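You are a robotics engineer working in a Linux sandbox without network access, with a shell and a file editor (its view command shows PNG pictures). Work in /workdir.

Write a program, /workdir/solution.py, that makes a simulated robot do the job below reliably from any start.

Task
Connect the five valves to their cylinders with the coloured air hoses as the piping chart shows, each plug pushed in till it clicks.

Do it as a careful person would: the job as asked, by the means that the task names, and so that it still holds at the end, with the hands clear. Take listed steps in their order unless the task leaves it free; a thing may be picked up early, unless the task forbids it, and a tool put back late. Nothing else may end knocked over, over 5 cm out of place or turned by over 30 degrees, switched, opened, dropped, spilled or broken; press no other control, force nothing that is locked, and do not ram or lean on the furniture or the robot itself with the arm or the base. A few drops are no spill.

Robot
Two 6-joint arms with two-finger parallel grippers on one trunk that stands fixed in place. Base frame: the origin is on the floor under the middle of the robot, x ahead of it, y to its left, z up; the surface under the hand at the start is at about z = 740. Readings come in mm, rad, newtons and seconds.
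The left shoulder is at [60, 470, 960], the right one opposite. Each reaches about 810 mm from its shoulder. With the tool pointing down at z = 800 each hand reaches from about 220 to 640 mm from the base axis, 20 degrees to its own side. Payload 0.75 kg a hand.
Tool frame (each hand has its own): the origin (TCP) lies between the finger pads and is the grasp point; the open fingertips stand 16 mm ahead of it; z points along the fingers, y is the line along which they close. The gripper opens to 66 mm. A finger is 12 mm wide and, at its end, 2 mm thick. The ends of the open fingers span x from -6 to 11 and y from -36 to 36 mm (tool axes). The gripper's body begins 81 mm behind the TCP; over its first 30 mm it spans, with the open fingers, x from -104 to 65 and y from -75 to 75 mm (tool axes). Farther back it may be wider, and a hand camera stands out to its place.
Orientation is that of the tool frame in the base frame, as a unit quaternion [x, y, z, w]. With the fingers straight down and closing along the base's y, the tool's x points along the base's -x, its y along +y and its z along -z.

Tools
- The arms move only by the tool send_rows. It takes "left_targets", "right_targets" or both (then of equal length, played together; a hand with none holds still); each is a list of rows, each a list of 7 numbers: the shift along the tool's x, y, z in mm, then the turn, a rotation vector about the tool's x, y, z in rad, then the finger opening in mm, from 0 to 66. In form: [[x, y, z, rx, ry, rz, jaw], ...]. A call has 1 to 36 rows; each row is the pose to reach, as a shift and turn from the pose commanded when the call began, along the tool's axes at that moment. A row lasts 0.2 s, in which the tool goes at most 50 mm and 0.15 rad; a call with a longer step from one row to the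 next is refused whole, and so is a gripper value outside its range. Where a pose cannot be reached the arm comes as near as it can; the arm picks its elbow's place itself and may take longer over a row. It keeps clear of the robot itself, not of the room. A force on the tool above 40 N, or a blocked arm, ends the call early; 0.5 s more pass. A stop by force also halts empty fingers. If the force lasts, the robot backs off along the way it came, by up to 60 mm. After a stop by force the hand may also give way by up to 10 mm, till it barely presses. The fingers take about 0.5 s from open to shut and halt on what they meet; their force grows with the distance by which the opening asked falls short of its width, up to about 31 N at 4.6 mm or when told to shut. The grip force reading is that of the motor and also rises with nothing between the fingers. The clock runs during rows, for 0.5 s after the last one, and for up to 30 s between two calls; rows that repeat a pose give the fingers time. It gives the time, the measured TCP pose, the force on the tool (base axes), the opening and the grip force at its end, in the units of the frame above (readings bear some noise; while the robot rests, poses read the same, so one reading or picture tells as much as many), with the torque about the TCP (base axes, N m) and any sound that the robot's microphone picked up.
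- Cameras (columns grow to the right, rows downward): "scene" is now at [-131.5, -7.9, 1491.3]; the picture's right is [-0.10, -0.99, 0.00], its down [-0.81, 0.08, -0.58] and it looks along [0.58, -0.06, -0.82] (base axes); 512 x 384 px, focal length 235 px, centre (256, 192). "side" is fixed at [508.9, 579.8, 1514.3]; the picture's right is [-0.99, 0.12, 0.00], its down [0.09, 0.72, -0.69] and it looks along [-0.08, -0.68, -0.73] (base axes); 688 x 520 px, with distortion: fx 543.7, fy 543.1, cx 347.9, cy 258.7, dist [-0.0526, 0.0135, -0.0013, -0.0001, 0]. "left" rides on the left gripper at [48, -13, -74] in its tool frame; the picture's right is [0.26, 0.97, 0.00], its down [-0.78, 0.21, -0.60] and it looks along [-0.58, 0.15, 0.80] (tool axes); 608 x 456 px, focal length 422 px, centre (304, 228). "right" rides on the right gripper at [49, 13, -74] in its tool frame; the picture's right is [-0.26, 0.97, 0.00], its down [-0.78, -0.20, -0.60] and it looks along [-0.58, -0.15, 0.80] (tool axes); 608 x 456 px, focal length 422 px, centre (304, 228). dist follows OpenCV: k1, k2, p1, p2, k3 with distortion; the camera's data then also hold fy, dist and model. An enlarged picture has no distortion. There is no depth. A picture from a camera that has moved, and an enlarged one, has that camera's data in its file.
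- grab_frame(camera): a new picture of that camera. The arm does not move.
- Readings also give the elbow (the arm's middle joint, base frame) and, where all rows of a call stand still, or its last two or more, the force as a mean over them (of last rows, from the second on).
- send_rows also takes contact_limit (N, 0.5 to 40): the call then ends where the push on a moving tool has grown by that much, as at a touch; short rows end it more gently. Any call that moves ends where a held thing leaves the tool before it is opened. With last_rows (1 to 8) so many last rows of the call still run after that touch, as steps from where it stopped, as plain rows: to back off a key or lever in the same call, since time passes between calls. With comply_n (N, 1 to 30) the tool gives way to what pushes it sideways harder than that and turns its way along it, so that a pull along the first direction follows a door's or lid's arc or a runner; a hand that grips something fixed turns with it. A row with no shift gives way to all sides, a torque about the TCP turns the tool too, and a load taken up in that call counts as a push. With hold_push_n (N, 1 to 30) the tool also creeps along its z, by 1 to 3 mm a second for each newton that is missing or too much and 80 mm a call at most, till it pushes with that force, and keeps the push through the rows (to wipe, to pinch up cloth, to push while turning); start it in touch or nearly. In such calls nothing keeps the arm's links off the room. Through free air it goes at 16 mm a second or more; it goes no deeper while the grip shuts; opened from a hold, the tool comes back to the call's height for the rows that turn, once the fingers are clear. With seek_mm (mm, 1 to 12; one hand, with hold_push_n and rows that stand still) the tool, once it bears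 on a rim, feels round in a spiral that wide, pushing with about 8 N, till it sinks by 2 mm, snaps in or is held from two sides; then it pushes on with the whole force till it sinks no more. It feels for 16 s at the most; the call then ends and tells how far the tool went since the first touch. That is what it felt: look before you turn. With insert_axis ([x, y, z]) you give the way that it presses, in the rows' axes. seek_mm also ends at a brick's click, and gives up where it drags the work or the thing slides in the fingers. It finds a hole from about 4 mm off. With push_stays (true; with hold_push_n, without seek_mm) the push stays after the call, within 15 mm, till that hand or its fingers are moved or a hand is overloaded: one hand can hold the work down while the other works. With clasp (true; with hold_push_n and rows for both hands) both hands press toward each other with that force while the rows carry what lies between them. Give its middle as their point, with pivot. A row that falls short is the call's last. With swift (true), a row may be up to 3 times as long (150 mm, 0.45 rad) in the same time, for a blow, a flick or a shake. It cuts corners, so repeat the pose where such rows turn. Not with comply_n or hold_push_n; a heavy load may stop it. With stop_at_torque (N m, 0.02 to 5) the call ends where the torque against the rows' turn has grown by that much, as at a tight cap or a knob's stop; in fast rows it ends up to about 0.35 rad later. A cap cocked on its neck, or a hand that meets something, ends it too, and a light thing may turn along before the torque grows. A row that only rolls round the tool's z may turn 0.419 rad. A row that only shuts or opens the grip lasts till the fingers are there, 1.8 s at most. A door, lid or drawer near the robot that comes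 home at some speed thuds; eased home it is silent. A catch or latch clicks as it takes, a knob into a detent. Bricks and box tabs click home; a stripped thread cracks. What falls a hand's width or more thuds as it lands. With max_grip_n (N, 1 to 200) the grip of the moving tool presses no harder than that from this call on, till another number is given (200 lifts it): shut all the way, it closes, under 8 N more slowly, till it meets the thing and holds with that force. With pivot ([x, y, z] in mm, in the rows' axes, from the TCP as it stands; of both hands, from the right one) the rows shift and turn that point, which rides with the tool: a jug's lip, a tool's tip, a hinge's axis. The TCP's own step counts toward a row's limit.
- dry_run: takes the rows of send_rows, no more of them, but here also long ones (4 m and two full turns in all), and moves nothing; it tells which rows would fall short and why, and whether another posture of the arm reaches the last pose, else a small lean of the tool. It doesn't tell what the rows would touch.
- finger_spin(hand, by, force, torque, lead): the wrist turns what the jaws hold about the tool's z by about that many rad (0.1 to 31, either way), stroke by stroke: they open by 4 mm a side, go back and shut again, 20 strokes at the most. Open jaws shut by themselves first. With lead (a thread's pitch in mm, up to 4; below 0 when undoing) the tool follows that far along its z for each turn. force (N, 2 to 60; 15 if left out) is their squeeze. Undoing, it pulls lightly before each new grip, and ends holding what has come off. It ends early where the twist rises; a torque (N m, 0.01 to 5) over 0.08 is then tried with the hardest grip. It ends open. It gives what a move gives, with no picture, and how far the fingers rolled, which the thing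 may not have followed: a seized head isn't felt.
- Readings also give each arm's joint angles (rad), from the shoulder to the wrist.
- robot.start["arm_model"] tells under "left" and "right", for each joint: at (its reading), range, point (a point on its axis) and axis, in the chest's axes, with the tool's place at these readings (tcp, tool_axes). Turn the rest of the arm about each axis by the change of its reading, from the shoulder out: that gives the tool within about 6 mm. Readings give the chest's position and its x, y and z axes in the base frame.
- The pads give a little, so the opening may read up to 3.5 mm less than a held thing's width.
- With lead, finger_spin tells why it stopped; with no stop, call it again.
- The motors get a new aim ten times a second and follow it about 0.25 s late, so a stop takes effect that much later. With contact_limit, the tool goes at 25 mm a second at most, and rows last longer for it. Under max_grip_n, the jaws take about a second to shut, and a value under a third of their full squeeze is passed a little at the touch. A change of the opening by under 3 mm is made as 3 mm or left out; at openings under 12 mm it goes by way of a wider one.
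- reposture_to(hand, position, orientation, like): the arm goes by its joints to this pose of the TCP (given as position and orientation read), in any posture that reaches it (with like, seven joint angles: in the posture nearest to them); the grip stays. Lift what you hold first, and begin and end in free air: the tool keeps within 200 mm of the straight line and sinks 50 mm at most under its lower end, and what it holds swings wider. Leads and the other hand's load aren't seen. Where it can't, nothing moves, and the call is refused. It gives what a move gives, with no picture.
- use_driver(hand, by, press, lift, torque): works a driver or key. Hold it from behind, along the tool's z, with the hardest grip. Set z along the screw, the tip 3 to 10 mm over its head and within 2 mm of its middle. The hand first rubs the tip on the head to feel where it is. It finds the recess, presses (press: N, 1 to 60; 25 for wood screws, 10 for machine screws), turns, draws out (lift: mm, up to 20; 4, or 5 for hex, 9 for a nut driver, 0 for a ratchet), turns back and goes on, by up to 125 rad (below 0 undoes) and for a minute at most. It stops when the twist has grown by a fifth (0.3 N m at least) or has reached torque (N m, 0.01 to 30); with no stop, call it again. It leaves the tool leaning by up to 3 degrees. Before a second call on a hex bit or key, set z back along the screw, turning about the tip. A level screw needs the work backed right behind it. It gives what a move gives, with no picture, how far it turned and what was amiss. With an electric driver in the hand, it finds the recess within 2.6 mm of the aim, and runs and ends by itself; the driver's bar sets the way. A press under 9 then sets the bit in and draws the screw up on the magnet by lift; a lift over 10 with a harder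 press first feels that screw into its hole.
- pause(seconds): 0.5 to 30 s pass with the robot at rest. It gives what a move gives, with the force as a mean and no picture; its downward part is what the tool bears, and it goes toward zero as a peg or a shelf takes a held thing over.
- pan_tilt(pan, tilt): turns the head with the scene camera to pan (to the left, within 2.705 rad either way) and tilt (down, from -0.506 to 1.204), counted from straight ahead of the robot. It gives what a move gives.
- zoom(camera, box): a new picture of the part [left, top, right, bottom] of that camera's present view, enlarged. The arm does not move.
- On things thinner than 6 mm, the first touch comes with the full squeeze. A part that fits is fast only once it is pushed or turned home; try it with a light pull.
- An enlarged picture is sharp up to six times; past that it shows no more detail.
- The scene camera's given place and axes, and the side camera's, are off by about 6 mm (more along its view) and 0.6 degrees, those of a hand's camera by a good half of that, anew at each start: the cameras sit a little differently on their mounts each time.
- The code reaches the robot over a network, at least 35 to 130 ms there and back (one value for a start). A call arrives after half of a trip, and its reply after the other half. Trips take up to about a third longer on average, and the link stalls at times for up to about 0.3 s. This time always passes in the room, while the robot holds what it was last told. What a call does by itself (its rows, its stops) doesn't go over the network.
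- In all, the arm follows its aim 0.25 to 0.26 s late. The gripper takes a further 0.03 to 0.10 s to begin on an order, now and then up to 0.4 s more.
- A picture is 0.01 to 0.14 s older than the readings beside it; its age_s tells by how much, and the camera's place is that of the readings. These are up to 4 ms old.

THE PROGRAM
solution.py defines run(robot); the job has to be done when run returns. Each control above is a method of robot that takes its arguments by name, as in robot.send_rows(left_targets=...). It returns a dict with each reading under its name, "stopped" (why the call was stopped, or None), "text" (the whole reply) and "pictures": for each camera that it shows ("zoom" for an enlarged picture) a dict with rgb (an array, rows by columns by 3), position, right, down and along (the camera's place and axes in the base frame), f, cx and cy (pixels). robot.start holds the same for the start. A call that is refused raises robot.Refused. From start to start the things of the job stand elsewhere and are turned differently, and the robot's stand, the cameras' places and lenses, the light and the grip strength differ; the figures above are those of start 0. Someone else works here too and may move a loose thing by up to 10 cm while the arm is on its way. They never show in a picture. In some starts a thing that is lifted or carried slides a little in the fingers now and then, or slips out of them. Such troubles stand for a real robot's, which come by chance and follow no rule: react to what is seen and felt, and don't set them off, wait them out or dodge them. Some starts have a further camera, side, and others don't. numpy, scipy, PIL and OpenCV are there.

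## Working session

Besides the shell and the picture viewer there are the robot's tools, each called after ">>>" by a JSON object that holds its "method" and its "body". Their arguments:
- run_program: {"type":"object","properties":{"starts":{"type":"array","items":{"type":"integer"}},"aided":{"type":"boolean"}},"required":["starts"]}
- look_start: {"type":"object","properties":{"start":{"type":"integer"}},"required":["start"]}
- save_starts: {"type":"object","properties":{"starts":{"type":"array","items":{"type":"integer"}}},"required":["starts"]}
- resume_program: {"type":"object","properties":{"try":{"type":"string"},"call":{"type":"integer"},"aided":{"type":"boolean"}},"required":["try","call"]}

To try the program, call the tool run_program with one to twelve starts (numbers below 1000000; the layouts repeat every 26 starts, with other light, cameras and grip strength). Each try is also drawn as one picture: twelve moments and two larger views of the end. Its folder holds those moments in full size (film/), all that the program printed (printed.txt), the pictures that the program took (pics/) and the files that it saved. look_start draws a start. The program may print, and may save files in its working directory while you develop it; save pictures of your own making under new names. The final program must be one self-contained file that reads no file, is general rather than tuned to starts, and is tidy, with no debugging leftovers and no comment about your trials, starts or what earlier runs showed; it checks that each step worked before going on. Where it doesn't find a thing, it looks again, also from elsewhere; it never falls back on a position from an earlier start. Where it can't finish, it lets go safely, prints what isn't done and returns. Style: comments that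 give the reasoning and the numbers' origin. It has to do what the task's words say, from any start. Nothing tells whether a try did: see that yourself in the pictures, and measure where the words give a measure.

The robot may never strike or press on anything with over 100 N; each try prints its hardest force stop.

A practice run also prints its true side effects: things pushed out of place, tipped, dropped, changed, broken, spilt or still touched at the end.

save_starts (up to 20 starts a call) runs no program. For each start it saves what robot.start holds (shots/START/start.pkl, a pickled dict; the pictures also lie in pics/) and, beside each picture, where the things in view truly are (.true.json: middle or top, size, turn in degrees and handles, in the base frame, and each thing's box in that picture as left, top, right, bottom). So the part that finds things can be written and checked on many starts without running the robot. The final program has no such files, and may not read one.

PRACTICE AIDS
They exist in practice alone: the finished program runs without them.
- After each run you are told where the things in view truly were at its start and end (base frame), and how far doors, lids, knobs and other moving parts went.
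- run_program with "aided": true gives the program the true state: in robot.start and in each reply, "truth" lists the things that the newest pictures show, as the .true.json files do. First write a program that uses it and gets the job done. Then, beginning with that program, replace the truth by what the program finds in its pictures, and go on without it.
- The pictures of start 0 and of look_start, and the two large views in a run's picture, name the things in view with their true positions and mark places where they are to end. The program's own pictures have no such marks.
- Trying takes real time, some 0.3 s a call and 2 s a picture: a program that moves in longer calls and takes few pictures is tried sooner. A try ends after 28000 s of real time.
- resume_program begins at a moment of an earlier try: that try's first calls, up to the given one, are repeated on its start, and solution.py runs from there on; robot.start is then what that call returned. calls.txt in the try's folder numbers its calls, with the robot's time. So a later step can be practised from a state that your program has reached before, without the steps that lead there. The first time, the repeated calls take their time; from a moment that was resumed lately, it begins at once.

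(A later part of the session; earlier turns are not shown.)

```bash
cd /workdir && cat src/p4_scene.py
```

```text
# ---------------------------------------------------------------- the head camera

def top_view(views, to_camera, xs, ys, z):
    """The pictures laid on a level plane, rows along X and columns along Y, and which one shows each place."""
    grid = np.stack(np.meshgrid(xs, ys, [z], indexing='ij'), -1)[:, :, 0]
    points = apply(to_camera, grid)
    pixels = [view.pixels(points) for view in views]
    margins = np.array([view.margin(uv) for view, uv in zip(views, pixels)])
    source = np.where(margins.max(0) > 1, margins.argmax(0), -1)
    image = np.zeros(grid.shape, np.float32)
    for i, (view, uv) in enumerate(zip(views, pixels)):
        image[source == i] = sample(view.rgb, uv)[source == i]
    return image, source


def locate_rack(views, bench_z):
    """The rack's pose in the base frame and the head camera's in the rack's, or None."""
    camera, height = views[0].pose, bench_z - BENCH
    xs, ys = np.arange(330., 760), np.arange(-650., 600)
    image, _ = top_view(views, inverse(camera), xs, ys, height)
    r, g, b = cv2.split(np.log(image + 10))
    brass = np.clip(np.minimum(r, g) - b - .2, 0, .4)
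    # A ring is brass with none above, below or beside it, which a yellow hose cannot mimic.
    spot = cv2.blur(brass, (15, 15))
    around = [np.roll(spot, k, axis) for axis in (0, 1) for k in (-20, 20)]
    spot = np.clip(spot - np.max(around, 0), 0, .12)
    guesses = []
    for yaw in np.arange(-20, 20.1, 1) * DEG:
        votes = sum(np.roll(spot, np.round([y * np.sin(yaw), -y * np.cos(yaw)]).astype(int), (0, 1)) for y in PORT_Y)
        i, j = np.unravel_index(votes.argmax(), votes.shape)
        guesses.append((votes.max(), yaw, xs[i], ys[j]))
    _, yaw, x, y = max(guesses)
    rough = frame(spin(Z, yaw), (x, y, height))
    # The rack stands level on the bench; the camera is off by some 6 mm and 0.6 degrees.
    place = lambda e: rough @ nudge([e[6], e[7], 0, 0, 0, e[8]])
    prior = np.diag(np.array([6, 6, 10, .6 * DEG, .6 * DEG, .6 * DEG, 30, 30, 5 * DEG]) ** 2)
    fit = Fit(views, rack_edges, lambda e: nudge(e[:6]) @ inverse(camera) @ place(e), prior, [6, 4, 3, 2, 2])
    return (place(fit.x), inverse(fit.pose)) if fit.share > .6 else None


def zoom_tiles(robot, whole, corners):
    """Enlarged pictures, side by side and overlapping, that cover some points of the base frame."""
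    uv = whole.pixels(apply(inverse(whole.pose), corners))
    low, high = np.maximum(uv.min(0), 0), np.minimum(uv.max(0), whole.size)
    height = high[1] - low[1]
    width = min(height * 4 / 3, high[0] - low[0])
    count = int(np.ceil((high[0] - low[0] - 20) / (width - 20)))
    boxes = [[left, low[1], left + width, high[1]] for left in np.linspace(low[0], high[0] - width, count)]
    return [zoom(robot, 'scene', b) for b in boxes]


def grab(robot, camera):
    return View(robot.grab_frame(camera=camera)['pictures'][camera])


def zoom(robot, camera, edges):
    return View(robot.zoom(camera=camera, box=[int(round(e)) for e in edges])['pictures']['zoom'])


def sheets(view, column):
    """Boxes round the upper part of the sheets of warm white paper in a picture, those near a column first."""
    r, g, b = cv2.split(np.log(view.rgb + 10))
    bright = np.minimum(g, b) > np.percentile(g, 95) - .45
    warmth = r - b - np.percentile((r - b)[bright], 25)
    found = []
    for rank, mask in enumerate([bright & (warmth > level) for level in (.07, .11, .04)]
                                + [g > np.percentile(g, 95) - .15]):
        mask = cv2.morphologyEx(np.uint8(mask), cv2.MORPH_OPEN, np.ones((2, 2)))
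        for outline in cv2.findContours(mask, cv2.RETR_EXTERNAL, cv2.CHAIN_APPROX_SIMPLE)[0]:
            x, y, w, h = cv2.boundingRect(outline)
            if 60 < min(w, h) and max(w, h) < 220:
                edges = np.clip([x - 5, y - 3, x + w + 5, y + (w + 10) * .75 - 3], 0, np.tile(view.size, 2))
                found.append((abs(x + w / 2 - column) > w, rank, tuple(edges)))
    return [edges for _, _, edges in sorted(found)]


# The shares of red, green and blue that each of the chart's inks takes from the paper.
INKS = {'red': (.2, .75, .72), 'blue': (.77, .6, .15), 'yellow': (.08, .22, .8), 'green': (.8, .4, .62),
        'black': (.82, .8, .78)}


def read_chart(view):
    """The hose colour for each port, or None.

    The chart draws the ten parts as a row of boxes in the order in which they stand on the rack,
    and each hose as a line of its colour that hangs from two boxes. A cut just under the boxes
    therefore meets ten thin strokes; all cuts that do so vote.
    """
    paper = cv2.blur(cv2.dilate(view.rgb, np.ones((41, 41))), (41, 41))
    ink = 1 - view.rgb / (paper + 1)
    inks = np.array([unit(share) for share in INKS.values()])
    columns, votes = np.arange(view.size[0]), collections.Counter()
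    for slope, row in itertools.product(np.arange(-.2, .21, .02), range(0, view.size[1], 3)):
        cut = ink[np.clip(row + slope * (columns - columns.mean()), 0, view.size[1] - 1).astype(int), columns]
        flips = np.flatnonzero(np.diff(np.r_[0, cut.max(1) > .45, 0])).reshape(-1, 2)
        strokes = [cut[a:b].mean(0) for a, b in flips if 1 < b - a < 13 and cut[a:b].max() > .55]
        if len(strokes) == len(PORTS):
            colours = tuple(list(INKS)[(inks @ stroke).argmax()] for stroke in strokes)
            if len({colours[port] for port in VALVES}) == 5 and all(colours.count(c) == 2 for c in INKS):
                votes[colours] += 1
    colours, count = max(votes.items(), key=lambda vote: vote[1], default=(None, 0))
    return colours if count >= max(3, .7 * votes.total()) else None


class Survey:
    """What lies on the bench now, from the head camera's pictures; `camera` is its pose in the rack's frame."""

    XS, YS = np.arange(-400., 60, 2), np.arange(-600., 560, 2)

    def __init__(self, views, camera):
        self.views, self.T = views, inverse(camera)
        self.image, source = top_view(views, self.T, self.XS, self.YS, LYING)
        self.grid = np.stack(np.meshgrid(self.XS, self.YS, [LYING], indexing='ij'), -1)[:, :, 0]
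        self.bench = np.median(self.image[(source >= 0) & (abs(self.grid[..., 0] + 120) < 100)
                                          & (abs(self.grid[..., 1]) < 350)], 0)
        self.map_bench(source >= 0)
        self.plugs = {colour: self.find(colour) for colour in COLOURS}

    def map_bench(self, seen):
        """Tells open bench, with whatever thin things lie on it, from bulky things and the void round it."""
        r, g, b = cv2.split(np.log((self.image + 10) / (self.bench + 10)))
        green = seen & (abs(g - r) < .14) & (abs(g - b) < .14)
        likes = likeness(self.image, self.bench)
        # Hoses and plugs are under 25 mm thick, and side by side they are still not one colour.
        disc = cv2.getStructuringElement(cv2.MORPH_ELLIPSE, (13, 13))
        thick = lambda mask: cv2.morphologyEx(np.uint8(mask), cv2.MORPH_OPEN, disc) > 0
        self.hoses = {c: (like > .5) & ~thick(like > .5) for c, like in likes.items()}
        bulky = thick(~green & ~np.any(list(self.hoses.values()), 0))
        self.open = ~bulky & (self.grid[..., 0] < 0)
        for c in COLOURS:
            self.hoses[c] &= (cv2.erode(np.uint8(~bulky), np.ones((3, 3))) > 0) & (self.grid[..., 0] < -2)
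        rack = (self.grid[..., 0] > -14) & (self.grid[..., 1] > -400) & (self.grid[..., 1] < 340)
        self.foreign = cv2.distanceTransform(np.uint8(~bulky | rack), cv2.DIST_L2, 3) * 2
        self.right_end = self.YS[(green & self.open).sum(0) > 10].min()
        self.inland = cv2.distanceTransform(np.uint8(self.open), cv2.DIST_L2, 3) * 2

    def value(self, image, points):
        """A map's values at points of the rack's frame."""
        uv = np.stack([points[..., 1] - self.YS[0], points[..., 0] - self.XS[0]], -1) / 2 + .5
        return sample(np.float32(image), uv)

    def find(self, colour):
        """The loose plugs of a colour, best first."""
        core = cv2.blur(np.float32(self.hoses[colour]), (5, 5)) > .7
        plugs = []
        for view in self.views:
            like = likeness(view.rgb, self.bench)[colour]
            for score, plug in find_plugs(view, self.T, like, self.grid[core], np.arange(0, 360, 6) * DEG):
                margin = view.margin(view.pixels(apply(self.T @ plug, [[-40, 0, 0], [25, 0, 0]]))).min()
                plugs.append((score + min(margin, 0) / 50, plug))
        kept = []
        for score, plug in sorted(plugs, key=lambda found: -found[0]):
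            sleeve = apply(plug, GRIP * X)
            if score > .8 and all(np.linalg.norm(sleeve - apply(other, GRIP * X)) > 22 for _, other in kept):
                kept.append((score, plug))
        return kept

    def clearance(self, points):
        """The least distance of points from the foreign things on the bench and from the bench's right end.

        Such things are taken to be up to 70 mm high and to fill all that they cover in the picture.
        """
        low = points[points[:, 2] < BENCH + 70]
        eye = inverse(self.T)[:3, 3]
        shadows = eye + (low - eye) * ((LYING - eye[2]) / (low[:, 2:] - eye[2]))
        return min(self.value(self.foreign, shadows).min() if len(low) else 99, points[:, 1].min() - self.right_end)

    def crowding(self, plug, colour):
        """The share of the fingertips' landing ground, at and beside a sleeve, that other hoses cover."""
        ground = apply(plug, np.mgrid[GRIP - 14:GRIP + 11:2, -16:17:2, 0:1].reshape(3, -1).T)
        return sum(self.value(mask, ground).mean() for c, mask in self.hoses.items() if c not in (colour, 'black'))
```

```bash
cd /workdir && cat src/p5_hand.py src/p6_plan.py
```

```text
# ---------------------------------------------------------------- one arm with its camera

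# The joints' springs (N m per rad, shoulder to wrist), from how far they yield to a known push.
STIFFNESS = np.array([69., 240, 240, 23, 100, 9])
# How far the true arm may lie from the motors' reading: joint zeros (degrees), sag of the two weak
# wrist joints (rad per N m), the rack's place as the head camera gave it, and the tool's seat.
DOUBT = np.r_[np.array([1, .5, .4, 3.5, 2, 2.5]) * DEG, .02, .015,
              8, 6, 3, np.array([.1, .1, .4]) * DEG, 1, 1, 1.5, np.full(3, .35 * DEG)]


class Setback(Exception):
    """A step did not work out; the job goes on from a new look at the bench."""


def tool_turn(yaw, lean, roll=0.):
    """The tool pointing down, leant forward, rolled about that forward line and turned to a heading."""
    return spin(Z, yaw) @ spin(X, roll) @ spin(Y, -lean) @ np.diag([-1., 1, -1])


class Hand:
    """Moves one arm in the rack's frame, allowing for its slack, its sag and its false readings."""

    def __init__(self, robot, side):
        self.robot, self.side = robot, side
        self.sign = 1 if side == 'left' else -1
        self.arm = Arm(robot.start, side)
        self.read(robot.start)
        self.aim, self.jaw = self.q.copy(), 66.
        self.rack = np.eye(4)
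        self.mount = None  # tool to camera
        self.held, self.clarity = None, 0  # a held plug's pose in the tool's frame, and how well it showed
        self.errors, self.sightings = np.zeros(len(DOUBT)), []
        self.forget()

    def read(self, reply):
        self.reply = reply
        self.q = np.array(reply[self.side + '_joint angles'], float)[Arm.JOINTS]
        # The angles come rounded to a milliradian, which is 0.7 mm; the tool's place is read finer.
        at = self.arm.pose(self.q)[:3, 3]
        self.q[:3] += np.linalg.solve(self.arm.jacobian(self.q, at)[:3, :3], reply[self.side + '_position'] - at)
        self.gap = reply[self.side + '_finger_gap']

    # ---- where the tool truly is

    def modelled(self, q, errors, load):
        true = q + errors[:6] + np.r_[0, 0, 0, errors[6:8], 0] * load
        return inverse(self.rack @ nudge(errors[8:14])) @ self.arm.pose(true) @ nudge(errors[14:])

    def pose(self, q=None):
        q = self.q if q is None else q
        return inverse(self.fix) @ self.modelled(q, self.errors, self.arm.load(q))

    def angles(self, T):
        """The readings at which the tool has a pose; None out of reach."""
        e = self.errors
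        q = self.arm.angles(self.rack @ nudge(e[8:14]) @ self.fix @ T @ inverse(nudge(e[14:])))
        return None if q is None else q - e[:6] - np.r_[0, 0, 0, e[6:8], 0] * self.arm.load(q - e[:6])

    def room(self, T):
        return self.arm.room(self.angles(T))

    def forget(self):
        """Drops the correction that held near the last place sighted."""
        self.fix, self.fix_cov, self.sighted_at = np.eye(4), spread(2.5, .6), None

    # ---- looking

    def look(self):
        return grab(self.robot, self.side)

    def hide_fingers(self, view, sides=(-1, 1), grow=4):
        for side in sides:
            view.hide(apply(self.mount, finger_hull(self.gap, side)), grow)

    def to_camera(self):
        return self.mount @ inverse(self.pose())

    def find_mount(self, views):
        """Places the camera on the gripper by the open fingers' outline; it is 2 to 4 mm off as given."""
        read = frame(Rotation.from_quat(self.reply[self.side + '_orientation']).as_matrix(),
                     self.reply[self.side + '_position'])
        given, edges = inverse(views[-1].pose) @ read, finger_edges(self.gap)
        guesses = [Matcher(view, 34, 2).best(edges, given)[1] * 95 / view.f for view in views]  # the tips are 95 mm away
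        fit = max((Fit(views, lambda eye: edges, lambda x: nudge(x) @ given, spread([3, 3, 4], .35),
                       [16, 10, 6, 3, 2], np.r_[guess, 0, 0, 0, 0]) for guess in guesses), key=lambda f: f.share)
        self.mount = fit.pose
        return fit.share > .55

    def sight_rack(self, view, y, wide=0):
        """Corrects the pose by the rack round the place y; `wide` (pixels) first searches that far."""
        at, T, here = frame(p=y * Y), self.to_camera(), self.pose()
        if wide:
            matcher, edges = Matcher(view, wide, 2), rack_edges(inverse(T)[:3, 3])
            rolled = [frame(spin(Z, roll)) @ T for roll in np.arange(-8, 9, 1.6) * DEG * wide / 80]
            (_, (du, dv)), T = max(((matcher.best(edges, T), T) for T in rolled), key=lambda match: match[0][0])
            T = nudge([0, 0, 0, -dv / view.f, du / view.f, 0]) @ T
            prior, reaches = spread(12, 3), [14, 10, 7, 5, 3, 2, 2]
        elif self.sighted_at is None:
            prior, reaches = self.fix_cov, [12, 8, 5, 3, 2, 2]
        else:
            # The readings hold to about a fiftieth of the way gone since.
            gone = np.linalg.norm(here[:3, 3] - self.sighted_at)
            prior, reaches = self.fix_cov + spread(.3 + gone / 50, .08 + gone / 300), [6, 4, 2, 2]
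        fit = Fit([view], rack_edges, lambda x: T @ at @ nudge(x) @ inverse(at), prior, reaches)
        if fit.share < .6 or fit.count < 25:
            return None
        self.fix = self.modelled(self.q, self.errors, self.arm.load(self.q)) @ inverse(self.mount) @ fit.pose
        self.fix_cov, self.sighted_at = fit.cov, self.pose()[:3, 3]
        # The arm's model is good to about 0.7 mm and 0.15 degrees at best.
        weight = np.linalg.inv(np.linalg.cholesky(
            np.linalg.inv(fit.info + np.linalg.inv(spread(30, 10))) + spread(.7, .15)))
        return self.q.copy(), self.arm.load(self.q), inverse(at) @ inverse(fit.pose) @ self.mount, at, weight

    def learn(self, sighting):
        """Fits the arm's errors to all the sightings of the rack so far."""
        self.sightings.append(sighting)

        def misses(u):
            return np.concatenate([u] + [weight @ numbers(seen @ inverse(self.modelled(q, u * DOUBT, load)) @ at)
                                         for q, load, seen, at, weight in self.sightings])

        self.errors = DOUBT * least_squares(misses, self.errors / DOUBT, loss='soft_l1', f_scale=2, max_nfev=8).x
        self.forget()

    # ---- moving

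    def slack(self, q):
        """The aim's lead over each joint as it moves down and up: sag under load, and friction.

        The friction is taken at four fifths of its size, so that a reversal errs on the short side.
        """
        load = self.arm.load(q)
        sag = -np.array([0, 2.15, 1.8, 10, 5.8, 0]) * load
        friction = np.array([2, 4.8, 2.7, 3.3, 4.3, 3.5]) + np.array([0, 1, 1.5, 6, 0, 0]) * abs(load)
        return (sag - .8 * friction) / 1000, (sag + .8 * friction) / 1000

    def send(self, aims):
        """Sends the motors through joint aims; raises Setback if the robot stops short."""
        aims = list(aims) + [aims[-1]]
        for first in range(0, len(aims), 36):
            origin = inverse(self.arm.pose(self.aim))
            rows = [[*map(float, numbers(origin @ self.arm.pose(aim))), float(self.jaw)] for aim in aims[first:first + 36]]
            self.read(self.robot.send_rows(**{self.side + '_targets': rows}))
            self.aim = aims[first:first + 36][-1]
            if self.reply['stopped']:
                self.aim = self.q + np.mean(self.slack(self.q), 0)
                raise Setback(self.reply['stopped'])

    def follow(self, route, pace=1.):
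        """Moves freely through joint angles, leading each joint by its slack in the way that it turns."""
        aims, q, lead = [], self.q, self.aim - self.q
        for goal in route:
            low, high = self.slack(goal)
            still = np.array([.3, .3, .3, 1.5, 1, 3]) / 1000  # turns that shift the tool by 0.2 mm or less
            lead = np.where(goal - q > still, high, np.where(goal - q < -still, low, np.clip(lead, low, high)))
            last = aims[-1] if aims else self.aim
            step = numbers(inverse(self.arm.pose(last)) @ self.arm.pose(goal + lead))
            count = int(max(np.linalg.norm(step[:3]) / 40, np.linalg.norm(step[3:]) / .12,
                            abs(goal + lead - last).max() / .15) / pace) + 1
            aims += [last + (goal + lead - last) * (i + 1) / count for i in range(count)]
            q = goal
        self.send(aims)
        self.aim = self.q + np.clip(self.aim - self.q, *self.slack(self.q))

    def step_to(self, T, pace=.5):
        """A short move through free air."""
        q = self.angles(T)
        if self.arm.room(q) < -.02:
            raise Setback('out of reach')
        self.follow([q], pace)

    def glide(self, shift):
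        """Shifts the aim without turning it.

        Small turns reach the motors in jumps of some 10 mrad, which throw the tool about by 2 mm;
        plain shifts that keep their direction are followed to 0.3 mm.
        """
        aim = self.arm.angles(shifted(self.arm.pose(self.aim), self.rack[:3, :3] @ shift))
        if self.arm.room(aim) < -.1:
            raise Setback('out of reach')
        self.send([aim])

    def press(self, T, lead, force, at):
        """Aims at a pose, plus the slack `lead`, plus what the joints' springs need for a force at a point."""
        q = self.angles(T)
        if q is None:
            raise Setback('out of reach')
        J = self.arm.jacobian(q, apply(self.arm.pose(q) @ inverse(T), at))
        aim = q + lead + J[:3].T @ (self.rack[:3, :3] @ force) / 1000 / STIFFNESS
        count = int(abs(aim - self.aim).max() / .04) + 2
        self.send([self.aim + (aim - self.aim) * (i + 1) / count for i in range(count)])

    def relax(self):
        """Takes off whatever force the aim holds."""
        rest = self.q + np.mean(self.slack(self.q), 0)
        self.send([self.aim + (rest - self.aim) * share for share in (.34, .67, 1)])

    def set_jaw(self, opening):
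        self.jaw = opening
        self.send([self.aim] * 2)

    def reposture(self, T):
        """Lets the robot find its own way to a pose of the base frame."""
        self.read(self.robot.reposture_to(hand=self.side, position=[float(v) for v in T[:3, 3]],
                                          orientation=Rotation.from_matrix(T[:3, :3]).as_quat().tolist()))
        self.aim = self.arm.angles(T)


# ---------------------------------------------------------------- keeping clear, and choosing grips

# Leant this far, the housing on the gripper's back stays in front of the cylinders' heads,
# and the camera looks at the port from just above the plug.
LEAN = 40 * DEG
OPENING = 27.  # leaves 5 mm beside the sleeve, and passes between seated plugs


def skin(xs, ys, zs, pitch=14):
    """Points over a box."""
    axes = [np.linspace(a, b, int(abs(b - a) / pitch) + 2) for a, b in (xs, ys, zs)]
    grid = np.stack(np.meshgrid(*axes, indexing='ij'), -1)
    inner = np.zeros(grid.shape[:3], bool)
    inner[1:-1, 1:-1, 1:-1] = True
    return grid[~inner]


# The gripper in the tool's axes: rail, motor and wrist, housing, camera; and one finger, y from its pad.
BODY = np.vstack([skin((-28, 28), (-75, 75), (-81, -108)), skin((-32, 32), (-38, 38), (-108, -270), 22),
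                  skin((-105, -28), (-22, 22), (-97, -138)), skin((38, 65), (-25, 25), (-72, -98))])
DIGIT = np.vstack([FINGER[:3] + (FINGER[[5, 4, 3]] - FINGER[:3]) * share for share in np.arange(0, 1.1, .25)]
                  + [skin((-24, 28), (0, 36), (-45, -81), 18)])


def gripper_points(gap):
    finger = DIGIT + gap / 2 * Y
    return np.vstack([finger, finger * (1, -1, 1), BODY])


def rack_clearance(points):
    outside = np.maximum(np.maximum(RACK_BOXES[:, 0] - points[:, None], points[:, None] - RACK_BOXES[:, 1]), 0)
    return np.sqrt((outside ** 2).sum(-1).min())


def clearance(hand, T, gap, survey):
    """The gripper's least distance from the rack, from foreign things and from the robot's own base plate."""
    points = apply(T, gripper_points(gap))
    base = apply(hand.rack, points)
    plate = np.maximum(base[:, 0] - 160, base[:, 2] - 840).min()
    near = points[points[:, 0] > -40]
    return min(rack_clearance(near) if len(near) else 40, survey.clearance(points), plate)


def level(plug):
    """A plug's frame without its roll."""
    return frame(spin(Z, heading(plug)) @ spin(Y, -np.arcsin(np.clip(plug[2, 0], -1, 1))), plug[:3, 3])


class Grip:
    """A way to hold a plug by its sleeve: the tool's lean and roll, facing the tip or (backward) the hose."""

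    def __init__(self, lean, roll, backward=False):
        self.lean, self.roll, self.backward = lean, roll, backward
        # The pads reach past the sleeve's axis until the lower fingertip is at the bench.
        down = np.array([np.sin(lean), 0, np.cos(lean)])
        past = (8 - 7 * abs(np.sin(roll))) / np.cos(roll)
        tip, along = np.array([4.1, 0, 14.5]), np.array([.1, 0, 1])  # the pad's middle line
        touch = tip + along * ((FINGER[:3] @ down).max() - past - tip @ down) / (along @ down)
        R = tool_turn(np.pi * backward, lean, roll)
        self.tool = frame(R, GRIP * X - R @ touch)  # in the plug's frame

    def poses(self, plug):
        """Where the tool looks from afar, where it looks from just above, and where it grips."""
        T = level(plug) @ self.tool
        back = -spin(Z, heading(plug) + np.pi * self.backward)[:, 0] * (.3 + self.lean)
        return shifted(T, 62 * back + 55 * Z), shifted(T, 11 * back + 22 * Z), T

    def cost(self, hand, plug, survey, spare=0.):
        """How awkward this grip is here, or None if it cannot be had; `spare` asks for more room."""
        poses = self.poses(plug)
        room = min(hand.room(T) for T in poses[::-2])
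        if room < .04 + spare / 100:
            return None
        clear = min(clearance(hand, T, OPENING, survey) for T in poses[::-2])
        if clear < 5 + spare:
            return None
        return abs(self.roll) / DEG + 5 * self.backward + 200 * max(0, .15 - room) + 2 * max(0, 14 - clear)


PLUGGING_GRIPS = [Grip(LEAN, roll * DEG) for roll in (0, -12, 12, -24, 24)]
MOVING_GRIPS = [Grip(lean * DEG, roll * DEG, backward) for roll in (0, -18, 18, -36, 36)
                for backward in (False, True) for lean in (20, 40, 0)]


def best_grip(grips, hand, plug, survey, spare=0.):
    """(cost, grip), or None."""
    best = None
    for grip in grips:
        cost = grip.cost(hand, plug, survey, spare)
        if cost is not None and (best is None or cost < best[0]):
            best = cost, grip
            if cost < 6:
                break
    return best


def unrolled(held):
    """A held plug's frame (in the tool's) rolled so that its y lies along the tool's."""
    z = unit(np.cross(held[:3, 0], Y))
    return frame(np.c_[held[:3, 0], np.cross(z, held[:3, 0]), z], held[:3, 3])


def centred(held):
    """A held plug's frame as the pads leave it: midway between them, and parallel to them."""
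    axis = unit(held[:3, 0] * (1, 0, 1))
    return frame(np.c_[axis, Y, np.cross(axis, Y)], held[:3, 3] * (1, 0, 1))


def offering(held, tip, roll):
    """The tool's pose that holds the plug along X with its tip at a point."""
    return frame(spin(X, roll), np.asarray(tip) - TIP * X) @ inverse(unrolled(held))


def port_roll(hand, held, port):
    """(cost, roll): the least roll about the port's axis at which the arm can push a held plug home."""
    best = None
    for roll in np.array([0, -8, 8, -16, 16, -24, 24, -32, 32]) * DEG:
        first, home = (offering(held, (x, PORT_Y[port], 0), roll) for x in (-55, 14))
        room = min(hand.room(first), hand.room(home))
        clear = rack_clearance(apply(home, gripper_points(OPENING)))
        if room > .04 and clear > 2:
            cost = abs(roll) / DEG + 300 * max(0, .16 - room) + 3 * max(0, 10 - clear)
            best = min(best or (cost, roll), (cost, roll))
    return best


def route(hand, waypoints):
    """Joint angles along straight lines through poses, bending the line where it is hard to follow."""
    angles, start = [], hand.pose()
    for goal in waypoints:
        way = numbers(inverse(start) @ goal)
        count = int(max(np.linalg.norm(way[:3]) / 75, np.linalg.norm(way[3:]) / .35)) + 1
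        line = [hand.angles(between(start, goal, (i + 1) / count)) for i in range(count)]
        if hand.arm.room(line[-1]) < -.02:
            return None
        angles += [q for q in line[:-1] if hand.arm.room(q) > .08] + line[-1:]
        start = goal
    return angles


def route_clearance(hand, angles, survey, gap, loaded):
    """The least clearance on the way, leaving out the first 15 mm, where the tool is known to be free."""
    least, last, start = 99., hand.q, hand.pose()[:3, 3]
    for q in angles:
        count = int(abs(q - last).max() / .07) + 1
        for i in range(count):
            T = hand.pose(last + (q - last) * (i + 1) / count)
            if np.linalg.norm(T[:3, 3] - start) > 15:
                points = apply(T, np.vstack([gripper_points(gap)[::3], loaded]))
                least = min(least, clearance(hand, T, gap, survey), points[:, 2].min() - BENCH - 10,
                            rack_clearance(points[-len(loaded):]))
        last = q
    return least


def travel(hand, goal, survey, height, held=None, pace=1.):
    """Goes to a pose at no less than a height on the way, and higher or farther from the rack if need be."""
    start = hand.pose()
    loaded = np.zeros((1, 3)) if held is None else apply(held, [[TIP, 0, 0], [0, 0, 0]])
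    gap = max(hand.gap, hand.jaw)
    wanted = min(14., clearance(hand, goal, gap, survey) - 3, clearance(hand, start, gap, survey))
    best = None
    for rise, back in ((0, 0), (0, -100), (50, -100), (50, -160), (130, -120), (130, -200), (220, -150)):
        raised = [frame(T[:3, :3], (min(T[0, 3], back), T[1, 3], max(T[2, 3], height + rise))) for T in (start, goal)]
        stops = [T for T, end in zip(raised, (start, goal)) if abs(T - end).max() > 8 and hand.room(T) > 0]
        angles = route(hand, stops + [goal])
        if angles is None:
            break
        clear = route_clearance(hand, angles, survey, gap, loaded)
        if best is None or clear > best[0]:
            best = clear, angles
        if clear >= wanted:
            break
    if best is None or best[0] < min(3., wanted):
        raise Setback('no clear way')
    hand.follow(best[1], pace)
```

```bash
cd /workdir && cat src/p7_job.py
```

```text
# ---------------------------------------------------------------- the job

BENCH_Z = 740.  # the height given for the work surface; the hands' cameras correct it
MOST_PUSH = 20.
HOME = 13.3  # the nipple's length: the tip is this deep when the hexagon meets the port


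class Job:
    def __init__(self, robot):
        self.robot = robot
        self.hands = [Hand(robot, side) for side in ('left', 'right')]
        self.seated, self.failures = set(), []
        self.colours = self.survey = None

    # ---- getting to know the place

    @staticmethod
    def parking(hand):
        """High over the arm's own corner of the bench, out of the head camera's way (base frame)."""
        return frame(tool_turn(-hand.sign * 10 * DEG, 10 * DEG), (330, hand.sign * 430, 1000))

    def park(self, hand):
        hand.forget()
        travel(hand, hand.pose(hand.arm.angles(self.parking(hand))), self.survey, BENCH + 110)

    def bench_views(self):
        corners = list(itertools.product((190, 620), (-560, 440), (BENCH_Z,))) + [(560, 0, BENCH_Z + 150)]
        return zoom_tiles(self.robot, self.whole, np.array(corners))

    def look_round(self):
        """Finds the rack and reads the chart, turning the head a little for each new try."""
        for hand in self.hands:
            hand.reposture(self.parking(hand))
        for pan, tilt in ((-.05, .85), (-.15, .7), (.1, .95), (-.3, .8), (.25, .8)):
            self.robot.pan_tilt(pan=pan, tilt=tilt)
            self.whole = grab(self.robot, 'scene')
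            views = self.bench_views()
            found = locate_rack(views, BENCH_Z)
            if found is None:
                continue
            rack, self.camera = found
            self.survey = Survey(views, self.camera)
            for hand in self.hands:
                hand.rack = rack
            column = self.whole.pixels(inverse(self.camera)[:3, 3])[0]
            for edges in sheets(self.whole, column)[:4]:
                self.colours = read_chart(zoom(self.robot, 'scene', edges))
                if self.colours:
                    return True
        return False

    def calibrate(self, hand):
        """Learns the arm's errors from the rack, seen first from afar and then from the sides."""
        s, middle = hand.sign, 150 if hand.sign > 0 else -170
        stands = [(-220, 0, 220, 0, 15), (-200, 0, 130, 0, 28), (-150, 150, 90, -40, 30), (-190, -110, 80, 40, 36),
                  (-260, 60, 170, -15, 25), (-230, -60, 140, 15, 30), (-160, 0, 60, 0, 40)]
        views = [hand.look()]
        for x, y, z, yaw, lean in stands:
            T = frame(tool_turn(s * yaw * DEG, lean * DEG), (x, middle + s * y, z))
            if len(hand.sightings) == 4 or hand.room(T) < .05:
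                continue
            travel(hand, T, self.survey, BENCH + 110)
            view = hand.look()
            if hand.mount is None or len(views) < 4:
                views.append(view)
                if not hand.find_mount(views):
                    continue
            hand.hide_fingers(view)
            sighting = hand.sight_rack(view, middle, (80, 40, 24)[min(len(hand.sightings), 2)])
            if sighting:
                hand.learn(sighting)
            hand.forget()
            view.hidden[:] = 0
        self.park(hand)
        return len(hand.sightings) >= 2

    # ---- taking a plug and laying it down

    def spot(self, hand, colour, expected, doubt):
        """A lying plug's pose by the hand's camera, or None if it does not show where it is expected."""
        view, T = hand.look(), hand.to_camera()
        hand.hide_fingers(view)
        fit = fit_plug(view, colour, T @ level(expected), doubt)
        return inverse(T) @ fit.pose if fit.share > .55 else None

    def take(self, hand, colour, plug, grip):
        """Grips a lying plug and lifts it."""
        hand.jaw = 40.
        travel(hand, grip.poses(plug)[0], self.survey, BENCH + 110)
        seen = self.spot(hand, colour, plug, spread([7, 6, 3.5], [40, 3, 5]))
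        hand.jaw = OPENING
        if seen is None:
            # Another hose may cross the line of sight; from higher up it does not.
            hand.step_to(shifted(grip.poses(plug)[1], 45 * Z))
            seen = self.spot(hand, colour, plug, spread([7, 6, 3.5], [40, 5, 7]))
        if seen is None:
            raise Setback('the plug is not where it was')
        for _ in range(3):
            plug = seen
            if grip.cost(hand, plug, self.survey, -4) is None:
                raise Setback('the plug lies awkwardly')
            hand.step_to(grip.poses(plug)[1])
            seen = self.spot(hand, colour, plug, spread([3.5, 2.5, 2], [40, 2, 2.5]))
            if seen is None:
                break
            off = numbers(inverse(hand.pose()) @ grip.poses(seen)[1])
            if np.linalg.norm(off[:3]) < 7 and np.linalg.norm(off[3:]) < 5 * DEG:
                plug = seen
                break
        goal = grip.poses(plug)[2]
        hand.step_to(shifted(goal, 13 * Z))
        # The last 1.5 mm make sure that the fingertips are down at the bench.
        for above in (7, 2, -1.5):
            hand.glide(goal[:3, 3] + above * Z - hand.pose()[:3, 3])
        hand.set_jaw(0.)
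        # Squeezed, the 16 mm sleeve reads about 14.
        if not 11.5 < hand.gap < 16.5:
            raise Setback('the fingers shut to %.0f mm' % hand.gap)
        hand.held = centred(inverse(hand.pose()) @ plug)
        hand.step_to(shifted(hand.pose(), 45 * Z))

    def feel(self, hand, view, colour, search):
        """Sees how the plug lies in the fingers; it searches if told to, or if the plug seems to have slid."""
        hidden, view.hidden = view.hidden, np.zeros_like(view.hidden)
        hand.hide_fingers(view, (-hand.sign,), 2)
        # Against the rack the plug's outline is too unsure to tell its distance any better.
        ray = unit(inverse(hand.mount @ hand.held)[:3, 3])
        flat = np.eye(6) - .8 * np.outer(np.r_[ray, 0, 0, 0], np.r_[ray, 0, 0, 0])
        fit = fit_plug(view, colour, hand.mount @ hand.held, flat @ spread([.3, .15, .3], [1, .5, .25]) @ flat, False)
        if search or fit.share < hand.clarity - .15:
            other = fit_plug(view, colour, hand.mount @ centred(hand.held), spread([3.5, .4, 2.5], [40, 4, .7]))
            if other.share > fit.share + .1 or not hand.clarity:
                fit = other
        view.hidden = hidden
        if fit.share < .4:
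            raise Setback('the plug does not show in the fingers')
        hand.held, hand.clarity = inverse(hand.mount) @ fit.pose, hand.clarity or fit.share

    def lay_down(self, hand, grip, place):
        """Lays the held plug at a place on the bench."""
        T = grip.poses(place)[2]
        travel(hand, shifted(T, 30 * Z), self.survey, BENCH + 60, hand.held, .6)
        hand.step_to(shifted(T, 3 * Z))
        self.let_go(hand)

    def let_go(self, hand):
        hand.held = None
        hand.set_jaw(OPENING)
        hand.step_to(shifted(hand.pose(), 45 * Z - 10 * X))

    # ---- plugging it in

    def align(self, hand, colour, port, search=False):
        """Places both the plug and the port by one picture."""
        view = hand.look()
        self.feel(hand, view, colour, search)
        hand.hide_fingers(view)
        view.hide(apply(hand.mount @ hand.held, np.vstack([8.5 * CIRCLE + x * X for x in (-22, 9.5)])), 3)
        return hand.sight_rack(view, PORT_Y[port])

    @staticmethod
    def tip(hand, port):
        return apply(hand.pose() @ hand.held, TIP * X) - PORT_Y[port] * Y

    def approach(self, hand, colour, port, aim):
        """Brings the tip up to the port's face at the point `aim` (y, z), without a joint reversing."""
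        for x in (-34, -25, -18, -12, -7.5, -4, -1.5, 1):
            tip = self.tip(hand, port)
            step = x - tip[0]
            if step > .7:
                hand.glide(np.r_[step, np.clip(.8 * (aim - tip[1:]), -.45 * step, .45 * step)])
            if x in (-18, -7.5):
                self.align(hand, colour, port)
            if x == -1.5:
                lead, touch = hand.aim - hand.q, self.tip(hand, port)[1:]
        return lead, touch

    def push(self, hand, port, roll, lead, patience):
        """Pushes along the port's axis, harder whenever the plug stalls; tells whether it clicked.

        A tip that has not sunk in at `patience` newtons has missed the bore.
        """
        mouth, force = PORT_Y[port] * Y, 2.
        for _ in range(20):
            before = self.tip(hand, port)
            hand.press(offering(hand.held, mouth + before + 1.2 * X, roll), lead, force * X, mouth)
            depth = self.tip(hand, port)[0]
            if hand.reply.get('heard') in ('snap', 'click'):
                return True
            if depth - before[0] < 1.2:
                if force >= MOST_PUSH or (force >= patience and depth < 2):
                    break
                force += 3
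        return False

    def plug_in(self, hand, colour, port):
        mouth, misses = PORT_Y[port] * Y, []
        hand.clarity = 0
        self.feel(hand, hand.look(), colour, True)
        way = port_roll(hand, hand.held, port)
        if way is None:
            raise Setback('the port is out of reach with this grip')
        roll = way[1]
        offer = lambda *point: offering(hand.held, mouth + point, roll)
        travel(hand, offer(-62, 0, 2), self.survey, BENCH + 75, hand.held, .6)
        sighting = self.align(hand, colour, port)
        if sighting is None:
            raise Setback('the port does not show')
        for attempt in range(10):
            hand.step_to(offer(-45, 0, 0))
            lead, touch = self.approach(hand, colour, port, next_try(misses))
            try:
                if self.push(hand, port, roll, lead, 5 + 6 * (attempt % 3 == 2)):
                    break
            except Setback:
                pass
            tip = self.tip(hand, port)
            if tip[0] < 5.5:
                misses.append(touch)
            hand.relax()
            for back in (4, 10):
                hand.step_to(shifted(hand.pose(), -back * X))
            hand.step_to(offer(-62, 0, 2))
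            self.align(hand, colour, port, True)
        else:
            raise Setback('the plug does not go in')
        self.seated.add(port)
        hand.relax()
        hand.held = None
        hand.set_jaw(OPENING - 3)
        T = hand.pose()
        hand.step_to(shifted(T, -14 * X + 14 * T[:3, :3] @ [-np.sin(LEAN), 0, -np.cos(LEAN)]))
        hand.step_to(shifted(T, -55 * X + 55 * Z))
        hand.learn(sighting)

    # ---- choosing what to do

    def loose_ends(self, colour):
        """The loose plugs of a hose, each with the port that it is to go to."""
        ports = [p for p, c in enumerate(self.colours) if c == colour and p not in self.seated]
        plugs = [plug for score, plug in self.survey.plugs[colour] if score > 1.1][:len(ports)]
        plugs.sort(key=lambda plug: -plug[1, 3])
        if len(plugs) < len(ports):
            return [(plug, ports[0 if heading(plug) > 0 else -1]) for plug in plugs]
        return list(zip(plugs, ports))

    def direct(self, plug, port, spare=0.):
        """(cost, hand, grip) for taking a plug straight to its port, or None."""
        options = []
        for hand in self.hands:
            way = port_roll(hand, inverse(PLUGGING_GRIPS[0].tool), port)
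            grip = way and best_grip(PLUGGING_GRIPS, hand, plug, self.survey, spare)
            if grip:
                options.append((way[0] + grip[0], hand, grip[1]))
        return min(options, key=lambda option: option[0], default=None)

    def staging(self, colour, plug, port):
        """(cost, hand, grip, place) for first moving a plug to where it can be gripped for its port, or None."""
        grips = [(grip.cost(hand, plug, self.survey), hand, grip) for hand in self.hands for grip in MOVING_GRIPS]
        grips = sorted((g for g in grips if g[0] is not None), key=lambda g: g[0])[:8]
        anchors = [(-90, PORT_Y[p], LYING) for p in self.seated if self.colours[p] == colour]
        places = []
        for x, dy, share in itertools.product((-115, -145, -175, -205), range(-200, 201, 40), (1, .7, .4)):
            place = frame(spin(Z, share * np.clip(heading(plug), -1.8, 1.8)), (x, plug[1, 3] + dy, LYING))
            way = np.linalg.norm(place[:3, 3] - plug[:3, 3])
            if way > 35 and all(150 < np.linalg.norm(place[:3, 3] - anchor) < HOSE_LENGTH - 130 for anchor in anchors):
                places.append((way / 4 + 25 * (1 - share) + 400 * self.survey.crowding(place, colour), place))
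        for cost, place in sorted(places, key=lambda p: p[0])[:60 if grips else 0]:
            onward = self.direct(place, port, 8)
            if onward and onward[0] < 40:
                for grip_cost, hand, grip in grips:
                    if grip.cost(hand, place, self.survey) is not None:
                        return cost / 2 + grip_cost, hand, grip, place
        return None

    def next_step(self):
        """The hose to work on, and the cheapest way to get on with it.

        A hose that is begun is finished. Otherwise the one nearest the rack comes first, since the
        loops of connected hoses would cover its plugs. Its outer port comes first, which pulls the
        other end toward the arm that needs it.
        """
        def urgency(colour):
            ends = self.loose_ends(colour)
            begun = any(self.colours[port] == colour for port in self.seated)
            crowded = min(self.survey.crowding(plug, colour) for plug, _ in ends)
            return (-np.mean([plug[0, 3] for plug, _ in ends]) - 300 * begun + 1500 * crowded
                    + 150 * sum(c == colour for c, _ in self.failures))

        for colour in sorted(filter(self.loose_ends, COLOURS), key=urgency):
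            options = []
            for plug, port in self.loose_ends(colour):
                toll = 25 * (port in VALVES) + 300 * self.survey.crowding(plug, colour)
                toll += 30 * self.failures.count((colour, port))
                option = self.direct(plug, port)
                if option and self.failures.count((colour, port)) % 3 < 2:
                    options.append((toll + option[0], plug, port, *option[1:], None))
                else:
                    option = self.staging(colour, plug, port)
                    if option:
                        options.append((toll + 40 + option[0], plug, port, *option[1:]))
            if options:
                return colour, *min(options, key=lambda option: option[0])[1:]
        return None

    def recover(self, hand, grip):
        """After a setback: takes the force off, and lays down what the hand holds."""
        try:
            hand.relax()
            if hand.held is not None and hand.gap > 10:
                plug = hand.pose() @ hand.held
                hand.step_to(shifted(hand.pose(), -15 * X))
                for x, dy in itertools.product((-120, -170), (0, 60, 120)):
                    place = frame(spin(Z, heading(plug)), (min(plug[0, 3], x), plug[1, 3] + hand.sign * dy, LYING))
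                    if grip.cost(hand, place, self.survey) is not None:
                        return self.lay_down(hand, grip, place)
        except Setback:
            pass
        self.let_go(hand)

    def run(self):
        if not self.look_round() or not all([self.calibrate(hand) for hand in self.hands]):
            return
        for _ in range(40):
            self.survey = Survey(self.bench_views(), self.camera)
            step = self.next_step()
            if step is None or len(self.failures) >= 6:
                break
            colour, plug, port, hand, grip, place = step
            try:
                self.take(hand, colour, plug, grip)
                if place is None:
                    self.plug_in(hand, colour, port)
                else:
                    self.lay_down(hand, grip, place)
            except Setback as setback:
                print('%s hose to %s: %s' % (colour, PORTS[port], setback))
                self.failures.append((colour, port))
                self.recover(hand, grip)
            self.park(hand)


def next_try(misses):
    """The likeliest place of the bore (y, z), given where the tip has met the face."""
    places = np.mgrid[-4:4.1:.25, -4:4.1:.25].reshape(2, -1).T
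    odds = (1 + (places ** 2).sum(1) / 1.5) ** -2
    for miss in misses:
        odds *= 1 - .85 * np.exp(-(((places - miss) ** 2).sum(1) / .9) ** 2)
    return places[cv2.GaussianBlur(odds.reshape(33, 33), (0, 0), 2).argmax()]


def run(robot):
    Job(robot).run()
```

```bash
cd /workdir && cat src/dev.py && cat t9.py && cat mont.py
```

```text
# ================= DEV LOGGING (not part of the final program)
import pickle, time, traceback, os
np.set_printoptions(precision=1, suppress=True, linewidth=220)
LOG = []; T0 = time.time(); STATE = dict(n=0, truth=None, t=0, k=0, out=[])
def say(*a):
    STATE['out'].append('[%d %.0fs] ' % (STATE['n'], STATE['t']) + ' '.join(str(x) for x in a))
class Spy:
    def __init__(s, robot): s.r = robot; s.start = robot.start; s.Refused = robot.Refused
    def __getattr__(s, name):
        def call(**k):
            r = getattr(s.r, name)(**k); STATE['n'] += 1; STATE['t'] = r.get('time_s', STATE['t'])
            if r.get('truth'): STATE['truth'] = r['truth']
            if r['stopped']: say('STOPPED', r['stopped'][:200])
            for l in r['text'].split('\n'):
                if 'heard' in l: say(l)
            return r
        return call
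def _img(view, k=1):
    im = (255 * (np.clip(view.rgb[..., ::-1], 0, 255) / 255.) ** .7).astype('uint8')
    return cv2.resize(im, None, fx=k, fy=k, interpolation=cv2.INTER_CUBIC)
def _draw(view, model, T, im, k=1):
    E, uv, n, sc = project_edges(view, model(inverse(T)[:3, 3]), T)
    if len(E):
        d, f = find_edges(view, E, uv, n, 2); good = f & (abs(d) < 2.5 * np.hypot(E[ACCURACY] * sc, .25))
        for p, g in zip(uv, good): cv2.circle(im, tuple(int(v * 16) for v in p * k - .5), 12, (255, 255, 0) if g else (0, 0, 255), -1, cv2.LINE_AA, 4)
def _save(tag, im, flip=True):
    im = np.ascontiguousarray(im[::-1, ::-1]) if flip else im
    cv2.imwrite('d%04d_%s.jpg' % (STATE['n'], tag), im, [1, 88])
def _patch(owner, name, after=None, before=None):
    old = getattr(owner, name) if owner else globals()[name]
    def new(*a, **k):
        if before: before(*a, **k)
        out = old(*a, **k)
        if after: after(out, *a, **k)
        return out
    setattr(owner, name, new) if owner else globals().__setitem__(name, new)
def _true(colour, near, hand):
    best = None
    for t in STATE['truth'] or []:
        if t['name'] == colour + ' hose plug':
            p = apply(inverse(hand.rack @ nudge(hand.errors[8:14])), t['centre'])
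            if best is None or np.linalg.norm(p - near) < np.linalg.norm(best - near): best = p
    return None if best is None else best - near
_lastfit = {}
def _fit_plug(fit, view, colour, T, prior, search=True):
    _lastfit['plug'] = (view, colour, fit, view.hidden.copy())
    if search: say('    search share %.2f score %.2f x' % (fit.share, fit.score), fit.x[:3], fit.x[3:] / DEG)
    LOG.append(dict(kind='plugfit', n=STATE['n'], colour=colour, T=T, prior=prior, search=search, pose=fit.pose, share=fit.share, f=view.f))
_patch(None, 'fit_plug', _fit_plug)
def _plugpic(im=None, T=None):
    view, colour, fit, hidden = _lastfit['plug']; h, view.hidden = view.hidden, hidden
    im = _img(view) if im is None else im
    _draw(view, lambda e: plug_edges(e, colour), fit.pose if T is None else T, im); view.hidden = h
    return im
def _desc(T): return '%s yaw %.0f pitch %.1f' % (T[:3, 3], heading(T) / DEG, np.arcsin(T[2, 0]) / DEG)
def _spot(plug, job, hand, colour, expected, doubt):
    if plug is None: say(' spot NONE')
    else: say(' spot', _desc(plug), 'moved', plug[:3, 3] - expected[:3, 3])
    _save('spot', _plugpic())
_patch(Job, 'spot', _spot)
def _held(held): return 'held %s lean %.1f skew %.1f' % (apply(held, GRIP * X), np.arctan2(held[2, 0], -held[0, 0]) / DEG, np.arcsin(held[1, 0]) / DEG)
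_patch(Job, 'take', lambda out, job, hand, *a: say(' took gap', hand.gap, _held(hand.held)), lambda job, hand, colour, plug, grip: say('TAKE', hand.side, colour, _desc(plug), 'lean %.0f roll %.0f' % (grip.lean / DEG, grip.roll / DEG), 'back' * grip.backward, 'crowd %.2f' % job.survey.crowding(plug, colour)))
_patch(Job, 'lay_down', None, lambda job, hand, grip, place: (STATE.pop('port', None), say('LAY', _desc(place))))
def _feel(out, job, hand, view, colour, search):
    if 'felt' not in STATE: say(' felt', _held(hand.held), 'share %.2f' % hand.clarity); _save('took', _plugpic(None, hand.mount @ hand.held)); STATE['felt'] = 1
_patch(Job, 'feel', _feel)
def _sight(out, hand, view, y, wide=0):
    im = _img(view); _draw(view, rack_edges, hand.to_camera(), im); _lastfit['rack'] = im
    if wide: say(' sight', hand.side, out is not None, numbers(hand.fix)[:3], numbers(hand.fix)[3:] / DEG); _save('cal', im)
_patch(Hand, 'sight_rack', _sight)
def _align(out, job, hand, colour, port, search=False):
    P = hand.pose() @ hand.held; at = frame(p=PORT_Y[port] * Y); fx = numbers(inverse(at) @ hand.fix @ at)
    say('  align tip', job.tip(hand, port), 'dir %.1f %.1f' % (heading(P) / DEG, np.arcsin(P[2, 0]) / DEG), _held(hand.held), 'share %.2f' % _lastfit['plug'][2].share, 'rack', out is not None, 'fix', fx[:3], fx[3:] / DEG)
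    _save('align', _plugpic(_lastfit['rack'], hand.mount @ hand.held)); STATE['port'] = port
_patch(Job, 'align', _align)
_patch(Job, 'plug_in', lambda *a: say('SEATED'), lambda job, hand, colour, port: (say('PLUG', colour, PORTS[port], np.round((port_roll(hand, hand.held, port) or (0, 0))[1] / DEG)), STATE.pop('port', None), STATE.pop('felt', None)))
_patch(Job, 'push', lambda out, *a: say('  push', out), lambda job, hand, port, *a: say('  touch', job.tip(hand, port)))
_patch(Hand, 'press', None, lambda hand, T, lead, force, at: STATE.__setitem__('force', force[0]))
def _sent(out, hand, aims):
    LOG.append(dict(kind='move', n=STATE['n'], side=hand.side, q=hand.q, aim=hand.aim, pose=hand.pose(), gap=hand.gap, F=hand.reply[hand.side + '_wrist_force']))
    if 'port' in STATE and hand.held is not None:
        P = hand.pose() @ hand.held
        say('     tip', Job.tip(hand, STATE['port']), 'dir %.1f %.1f' % (heading(P) / DEG, np.arcsin(P[2, 0]) / DEG), 'f', STATE.pop('force', ''), 'F', np.array(hand.reply[hand.side + '_wrist_force']), 'lag', np.round((hand.aim - hand.q) * 1e3).astype(int))
_patch(Hand, 'send', _sent)
def _survey(out, S, views, camera):
    STATE.pop('port', None)
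    im = (255 * (S.image[..., ::-1] / 255) ** .75).astype('uint8')
    cv2.drawContours(im, cv2.findContours(np.uint8(S.open), cv2.RETR_LIST, cv2.CHAIN_APPROX_NONE)[0], -1, (255, 0, 255), 1)
    px = lambda p: (int((p[1] - S.YS[0]) / 2), int((p[0] - S.XS[0]) / 2))
    for c, l in S.plugs.items():
        for sc, F in l:
            if sc > 1: cv2.arrowedLine(im, px(F[:3, 3]), px(apply(F, [50, 0, 0])), (255, 255, 255) if sc > 1.15 else (0, 128, 255), 1)
    _save('survey', im); LOG.append(dict(kind='survey', n=STATE['n'], camera=camera, count=len(views), truth=STATE['truth']))
_patch(Survey, '__init__', _survey)
_print = print
def print(*a): say('PRINT', *a); _print(*a)
def run(robot):
    job = Job(Spy(robot))
    try: job.run()
    except Exception: say(traceback.format_exc()); _print(traceback.format_exc()[-500:])
    _print('seated', len(job.seated), 'failures', len(job.failures), 'cpu %.0f' % time.process_time(), 'real %.0f' % (time.time() - T0))
    open('dev.txt', 'w').write('\n'.join(STATE['out']) + '\n')
    pickle.dump(dict(log=LOG, colours=job.colours, hands=[dict(side=h.side, rack=h.rack, mount=h.mount, errors=h.errors) for h in job.hands]), open('log.pkl', 'wb'))
from util import *
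import sys,json,os
def loadpic(run,n):
    calls=[int(l.split()[0]) for l in open(run+'/calls.txt') if 'grab_frame' in l or 'zoom' in l]
    p=sorted([p for p in glob.glob(f'{run}/pics/*.png') if '/000_' not in p],key=lambda p:int(os.path.basename(p).split('_')[0]))[calls.index(n)];j=json.load(open(p[:-4]+'.json'));j['rgb']=cv2.imread(p)[...,::-1];return View(j),p.split('_')[-1][:-4]
def cases(run):
    D=pickle.load(open(run+'/log.pkl','rb'));gap={};out={}
    for l in D['log']:
        if l['kind']=='move': gap[l['side']]=l['gap']
        if l['kind']=='plugfit' and l['n'] not in out:
            v,side=loadpic(run,l['n']);h=[h for h in D['hands'] if h['side']==side][0];held=gap[side]<18
            for s in ([1 if side=='right' else -1] if held else (-1,1)): v.hide(apply(h['mount'],finger_hull(gap[side],s)),2 if held else 4)
            out[l['n']]=dict(l,view=v,held=held,mount=h['mount'],side=side,gap=gap[side])
    return out
def crop(view,colour,T,k=2,txt='',half=75):
    im=draw(view,lambda e:plug_edges(e,colour),T,k,mask=False,r=1.);c=(view.pixels(apply(T,[-5,0,0]))*k).astype(int)
    im=flip(cv2.getRectSubPix(im,(2*half*k,2*half*k),(float(c[0]),float(c[1]))));cv2.putText(im,txt,(3,292),0,.5,(255,255,255),1);return im
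if __name__=='__main__':
    C=cases(sys.argv[1]);ims=[]
    for n in map(int,sys.argv[2:]):
        c=C[n];t=time.time()
        prior=spread([4,.4,2.5],[40,3,.7]) if c['held'] else spread([5,3,3],[40,1.5,5])
        T=c['T']
        if c['held']:
            h=inverse(c['mount'])@T;x=unit(h[:3,0]*(1,0,1));z=np.cross(x,Y);T=c['mount']@frame(np.c_[x,Y,z],h[:3,3]*(1,0,1))
        f=fit_plug(c['view'],c['colour'],T,prior);d=numbers(inverse(c['T'])@f.pose);h=inverse(c['mount'])@f.pose
        print(n,c['colour'],'%.2f %.2f'%(f.share,f.score),'old %.2f'%c['share'],d[:3],'%.1fs'%(time.time()-t),(apply(h,GRIP*X),'tip',apply(h,TIP*X),'lean %.1f skew %.1f roll %.0f'%(np.arctan2(h[2,0],-h[0,0])/DEG,np.arcsin(h[1,0])/DEG,f.x[3]/DEG%60)) if c['held'] else '')
        ims.append(crop(c['view'],c['colour'],f.pose,txt='%d %.2f'%(n,f.share)))
    mont(ims,6,'v/a.png')
import cv2, numpy as np, sys
def mont(imgs, cols, out, size=None, labels=None):
    ims=[]
    for i,im in enumerate(imgs):
        if isinstance(im,str): im=cv2.imread(im)
        if im is None: im=np.zeros((100,100,3),np.uint8)
        if size: im=cv2.resize(im,size,interpolation=cv2.INTER_AREA if im.shape[1]>size[0] else cv2.INTER_CUBIC)
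        im=im.copy()
        if labels: cv2.putText(im,str(labels[i]),(4,16),0,0.55,(0,255,255),2)
        ims.append(im)
    h=max(i.shape[0] for i in ims); w=max(i.shape[1] for i in ims)
    rows=(len(ims)+cols-1)//cols
    M=np.zeros((rows*h,cols*w,3),np.uint8)
    for i,im in enumerate(ims):
        r,c=divmod(i,cols); M[r*h:r*h+im.shape[0],c*w:c*w+im.shape[1]]=im
    cv2.imwrite(out,M)
if __name__=='__main__':
    mont(sys.argv[3:],int(sys.argv[2]),sys.argv[1],labels=[s.split('/')[-1][:-4] for s in sys.argv[3:]])
```

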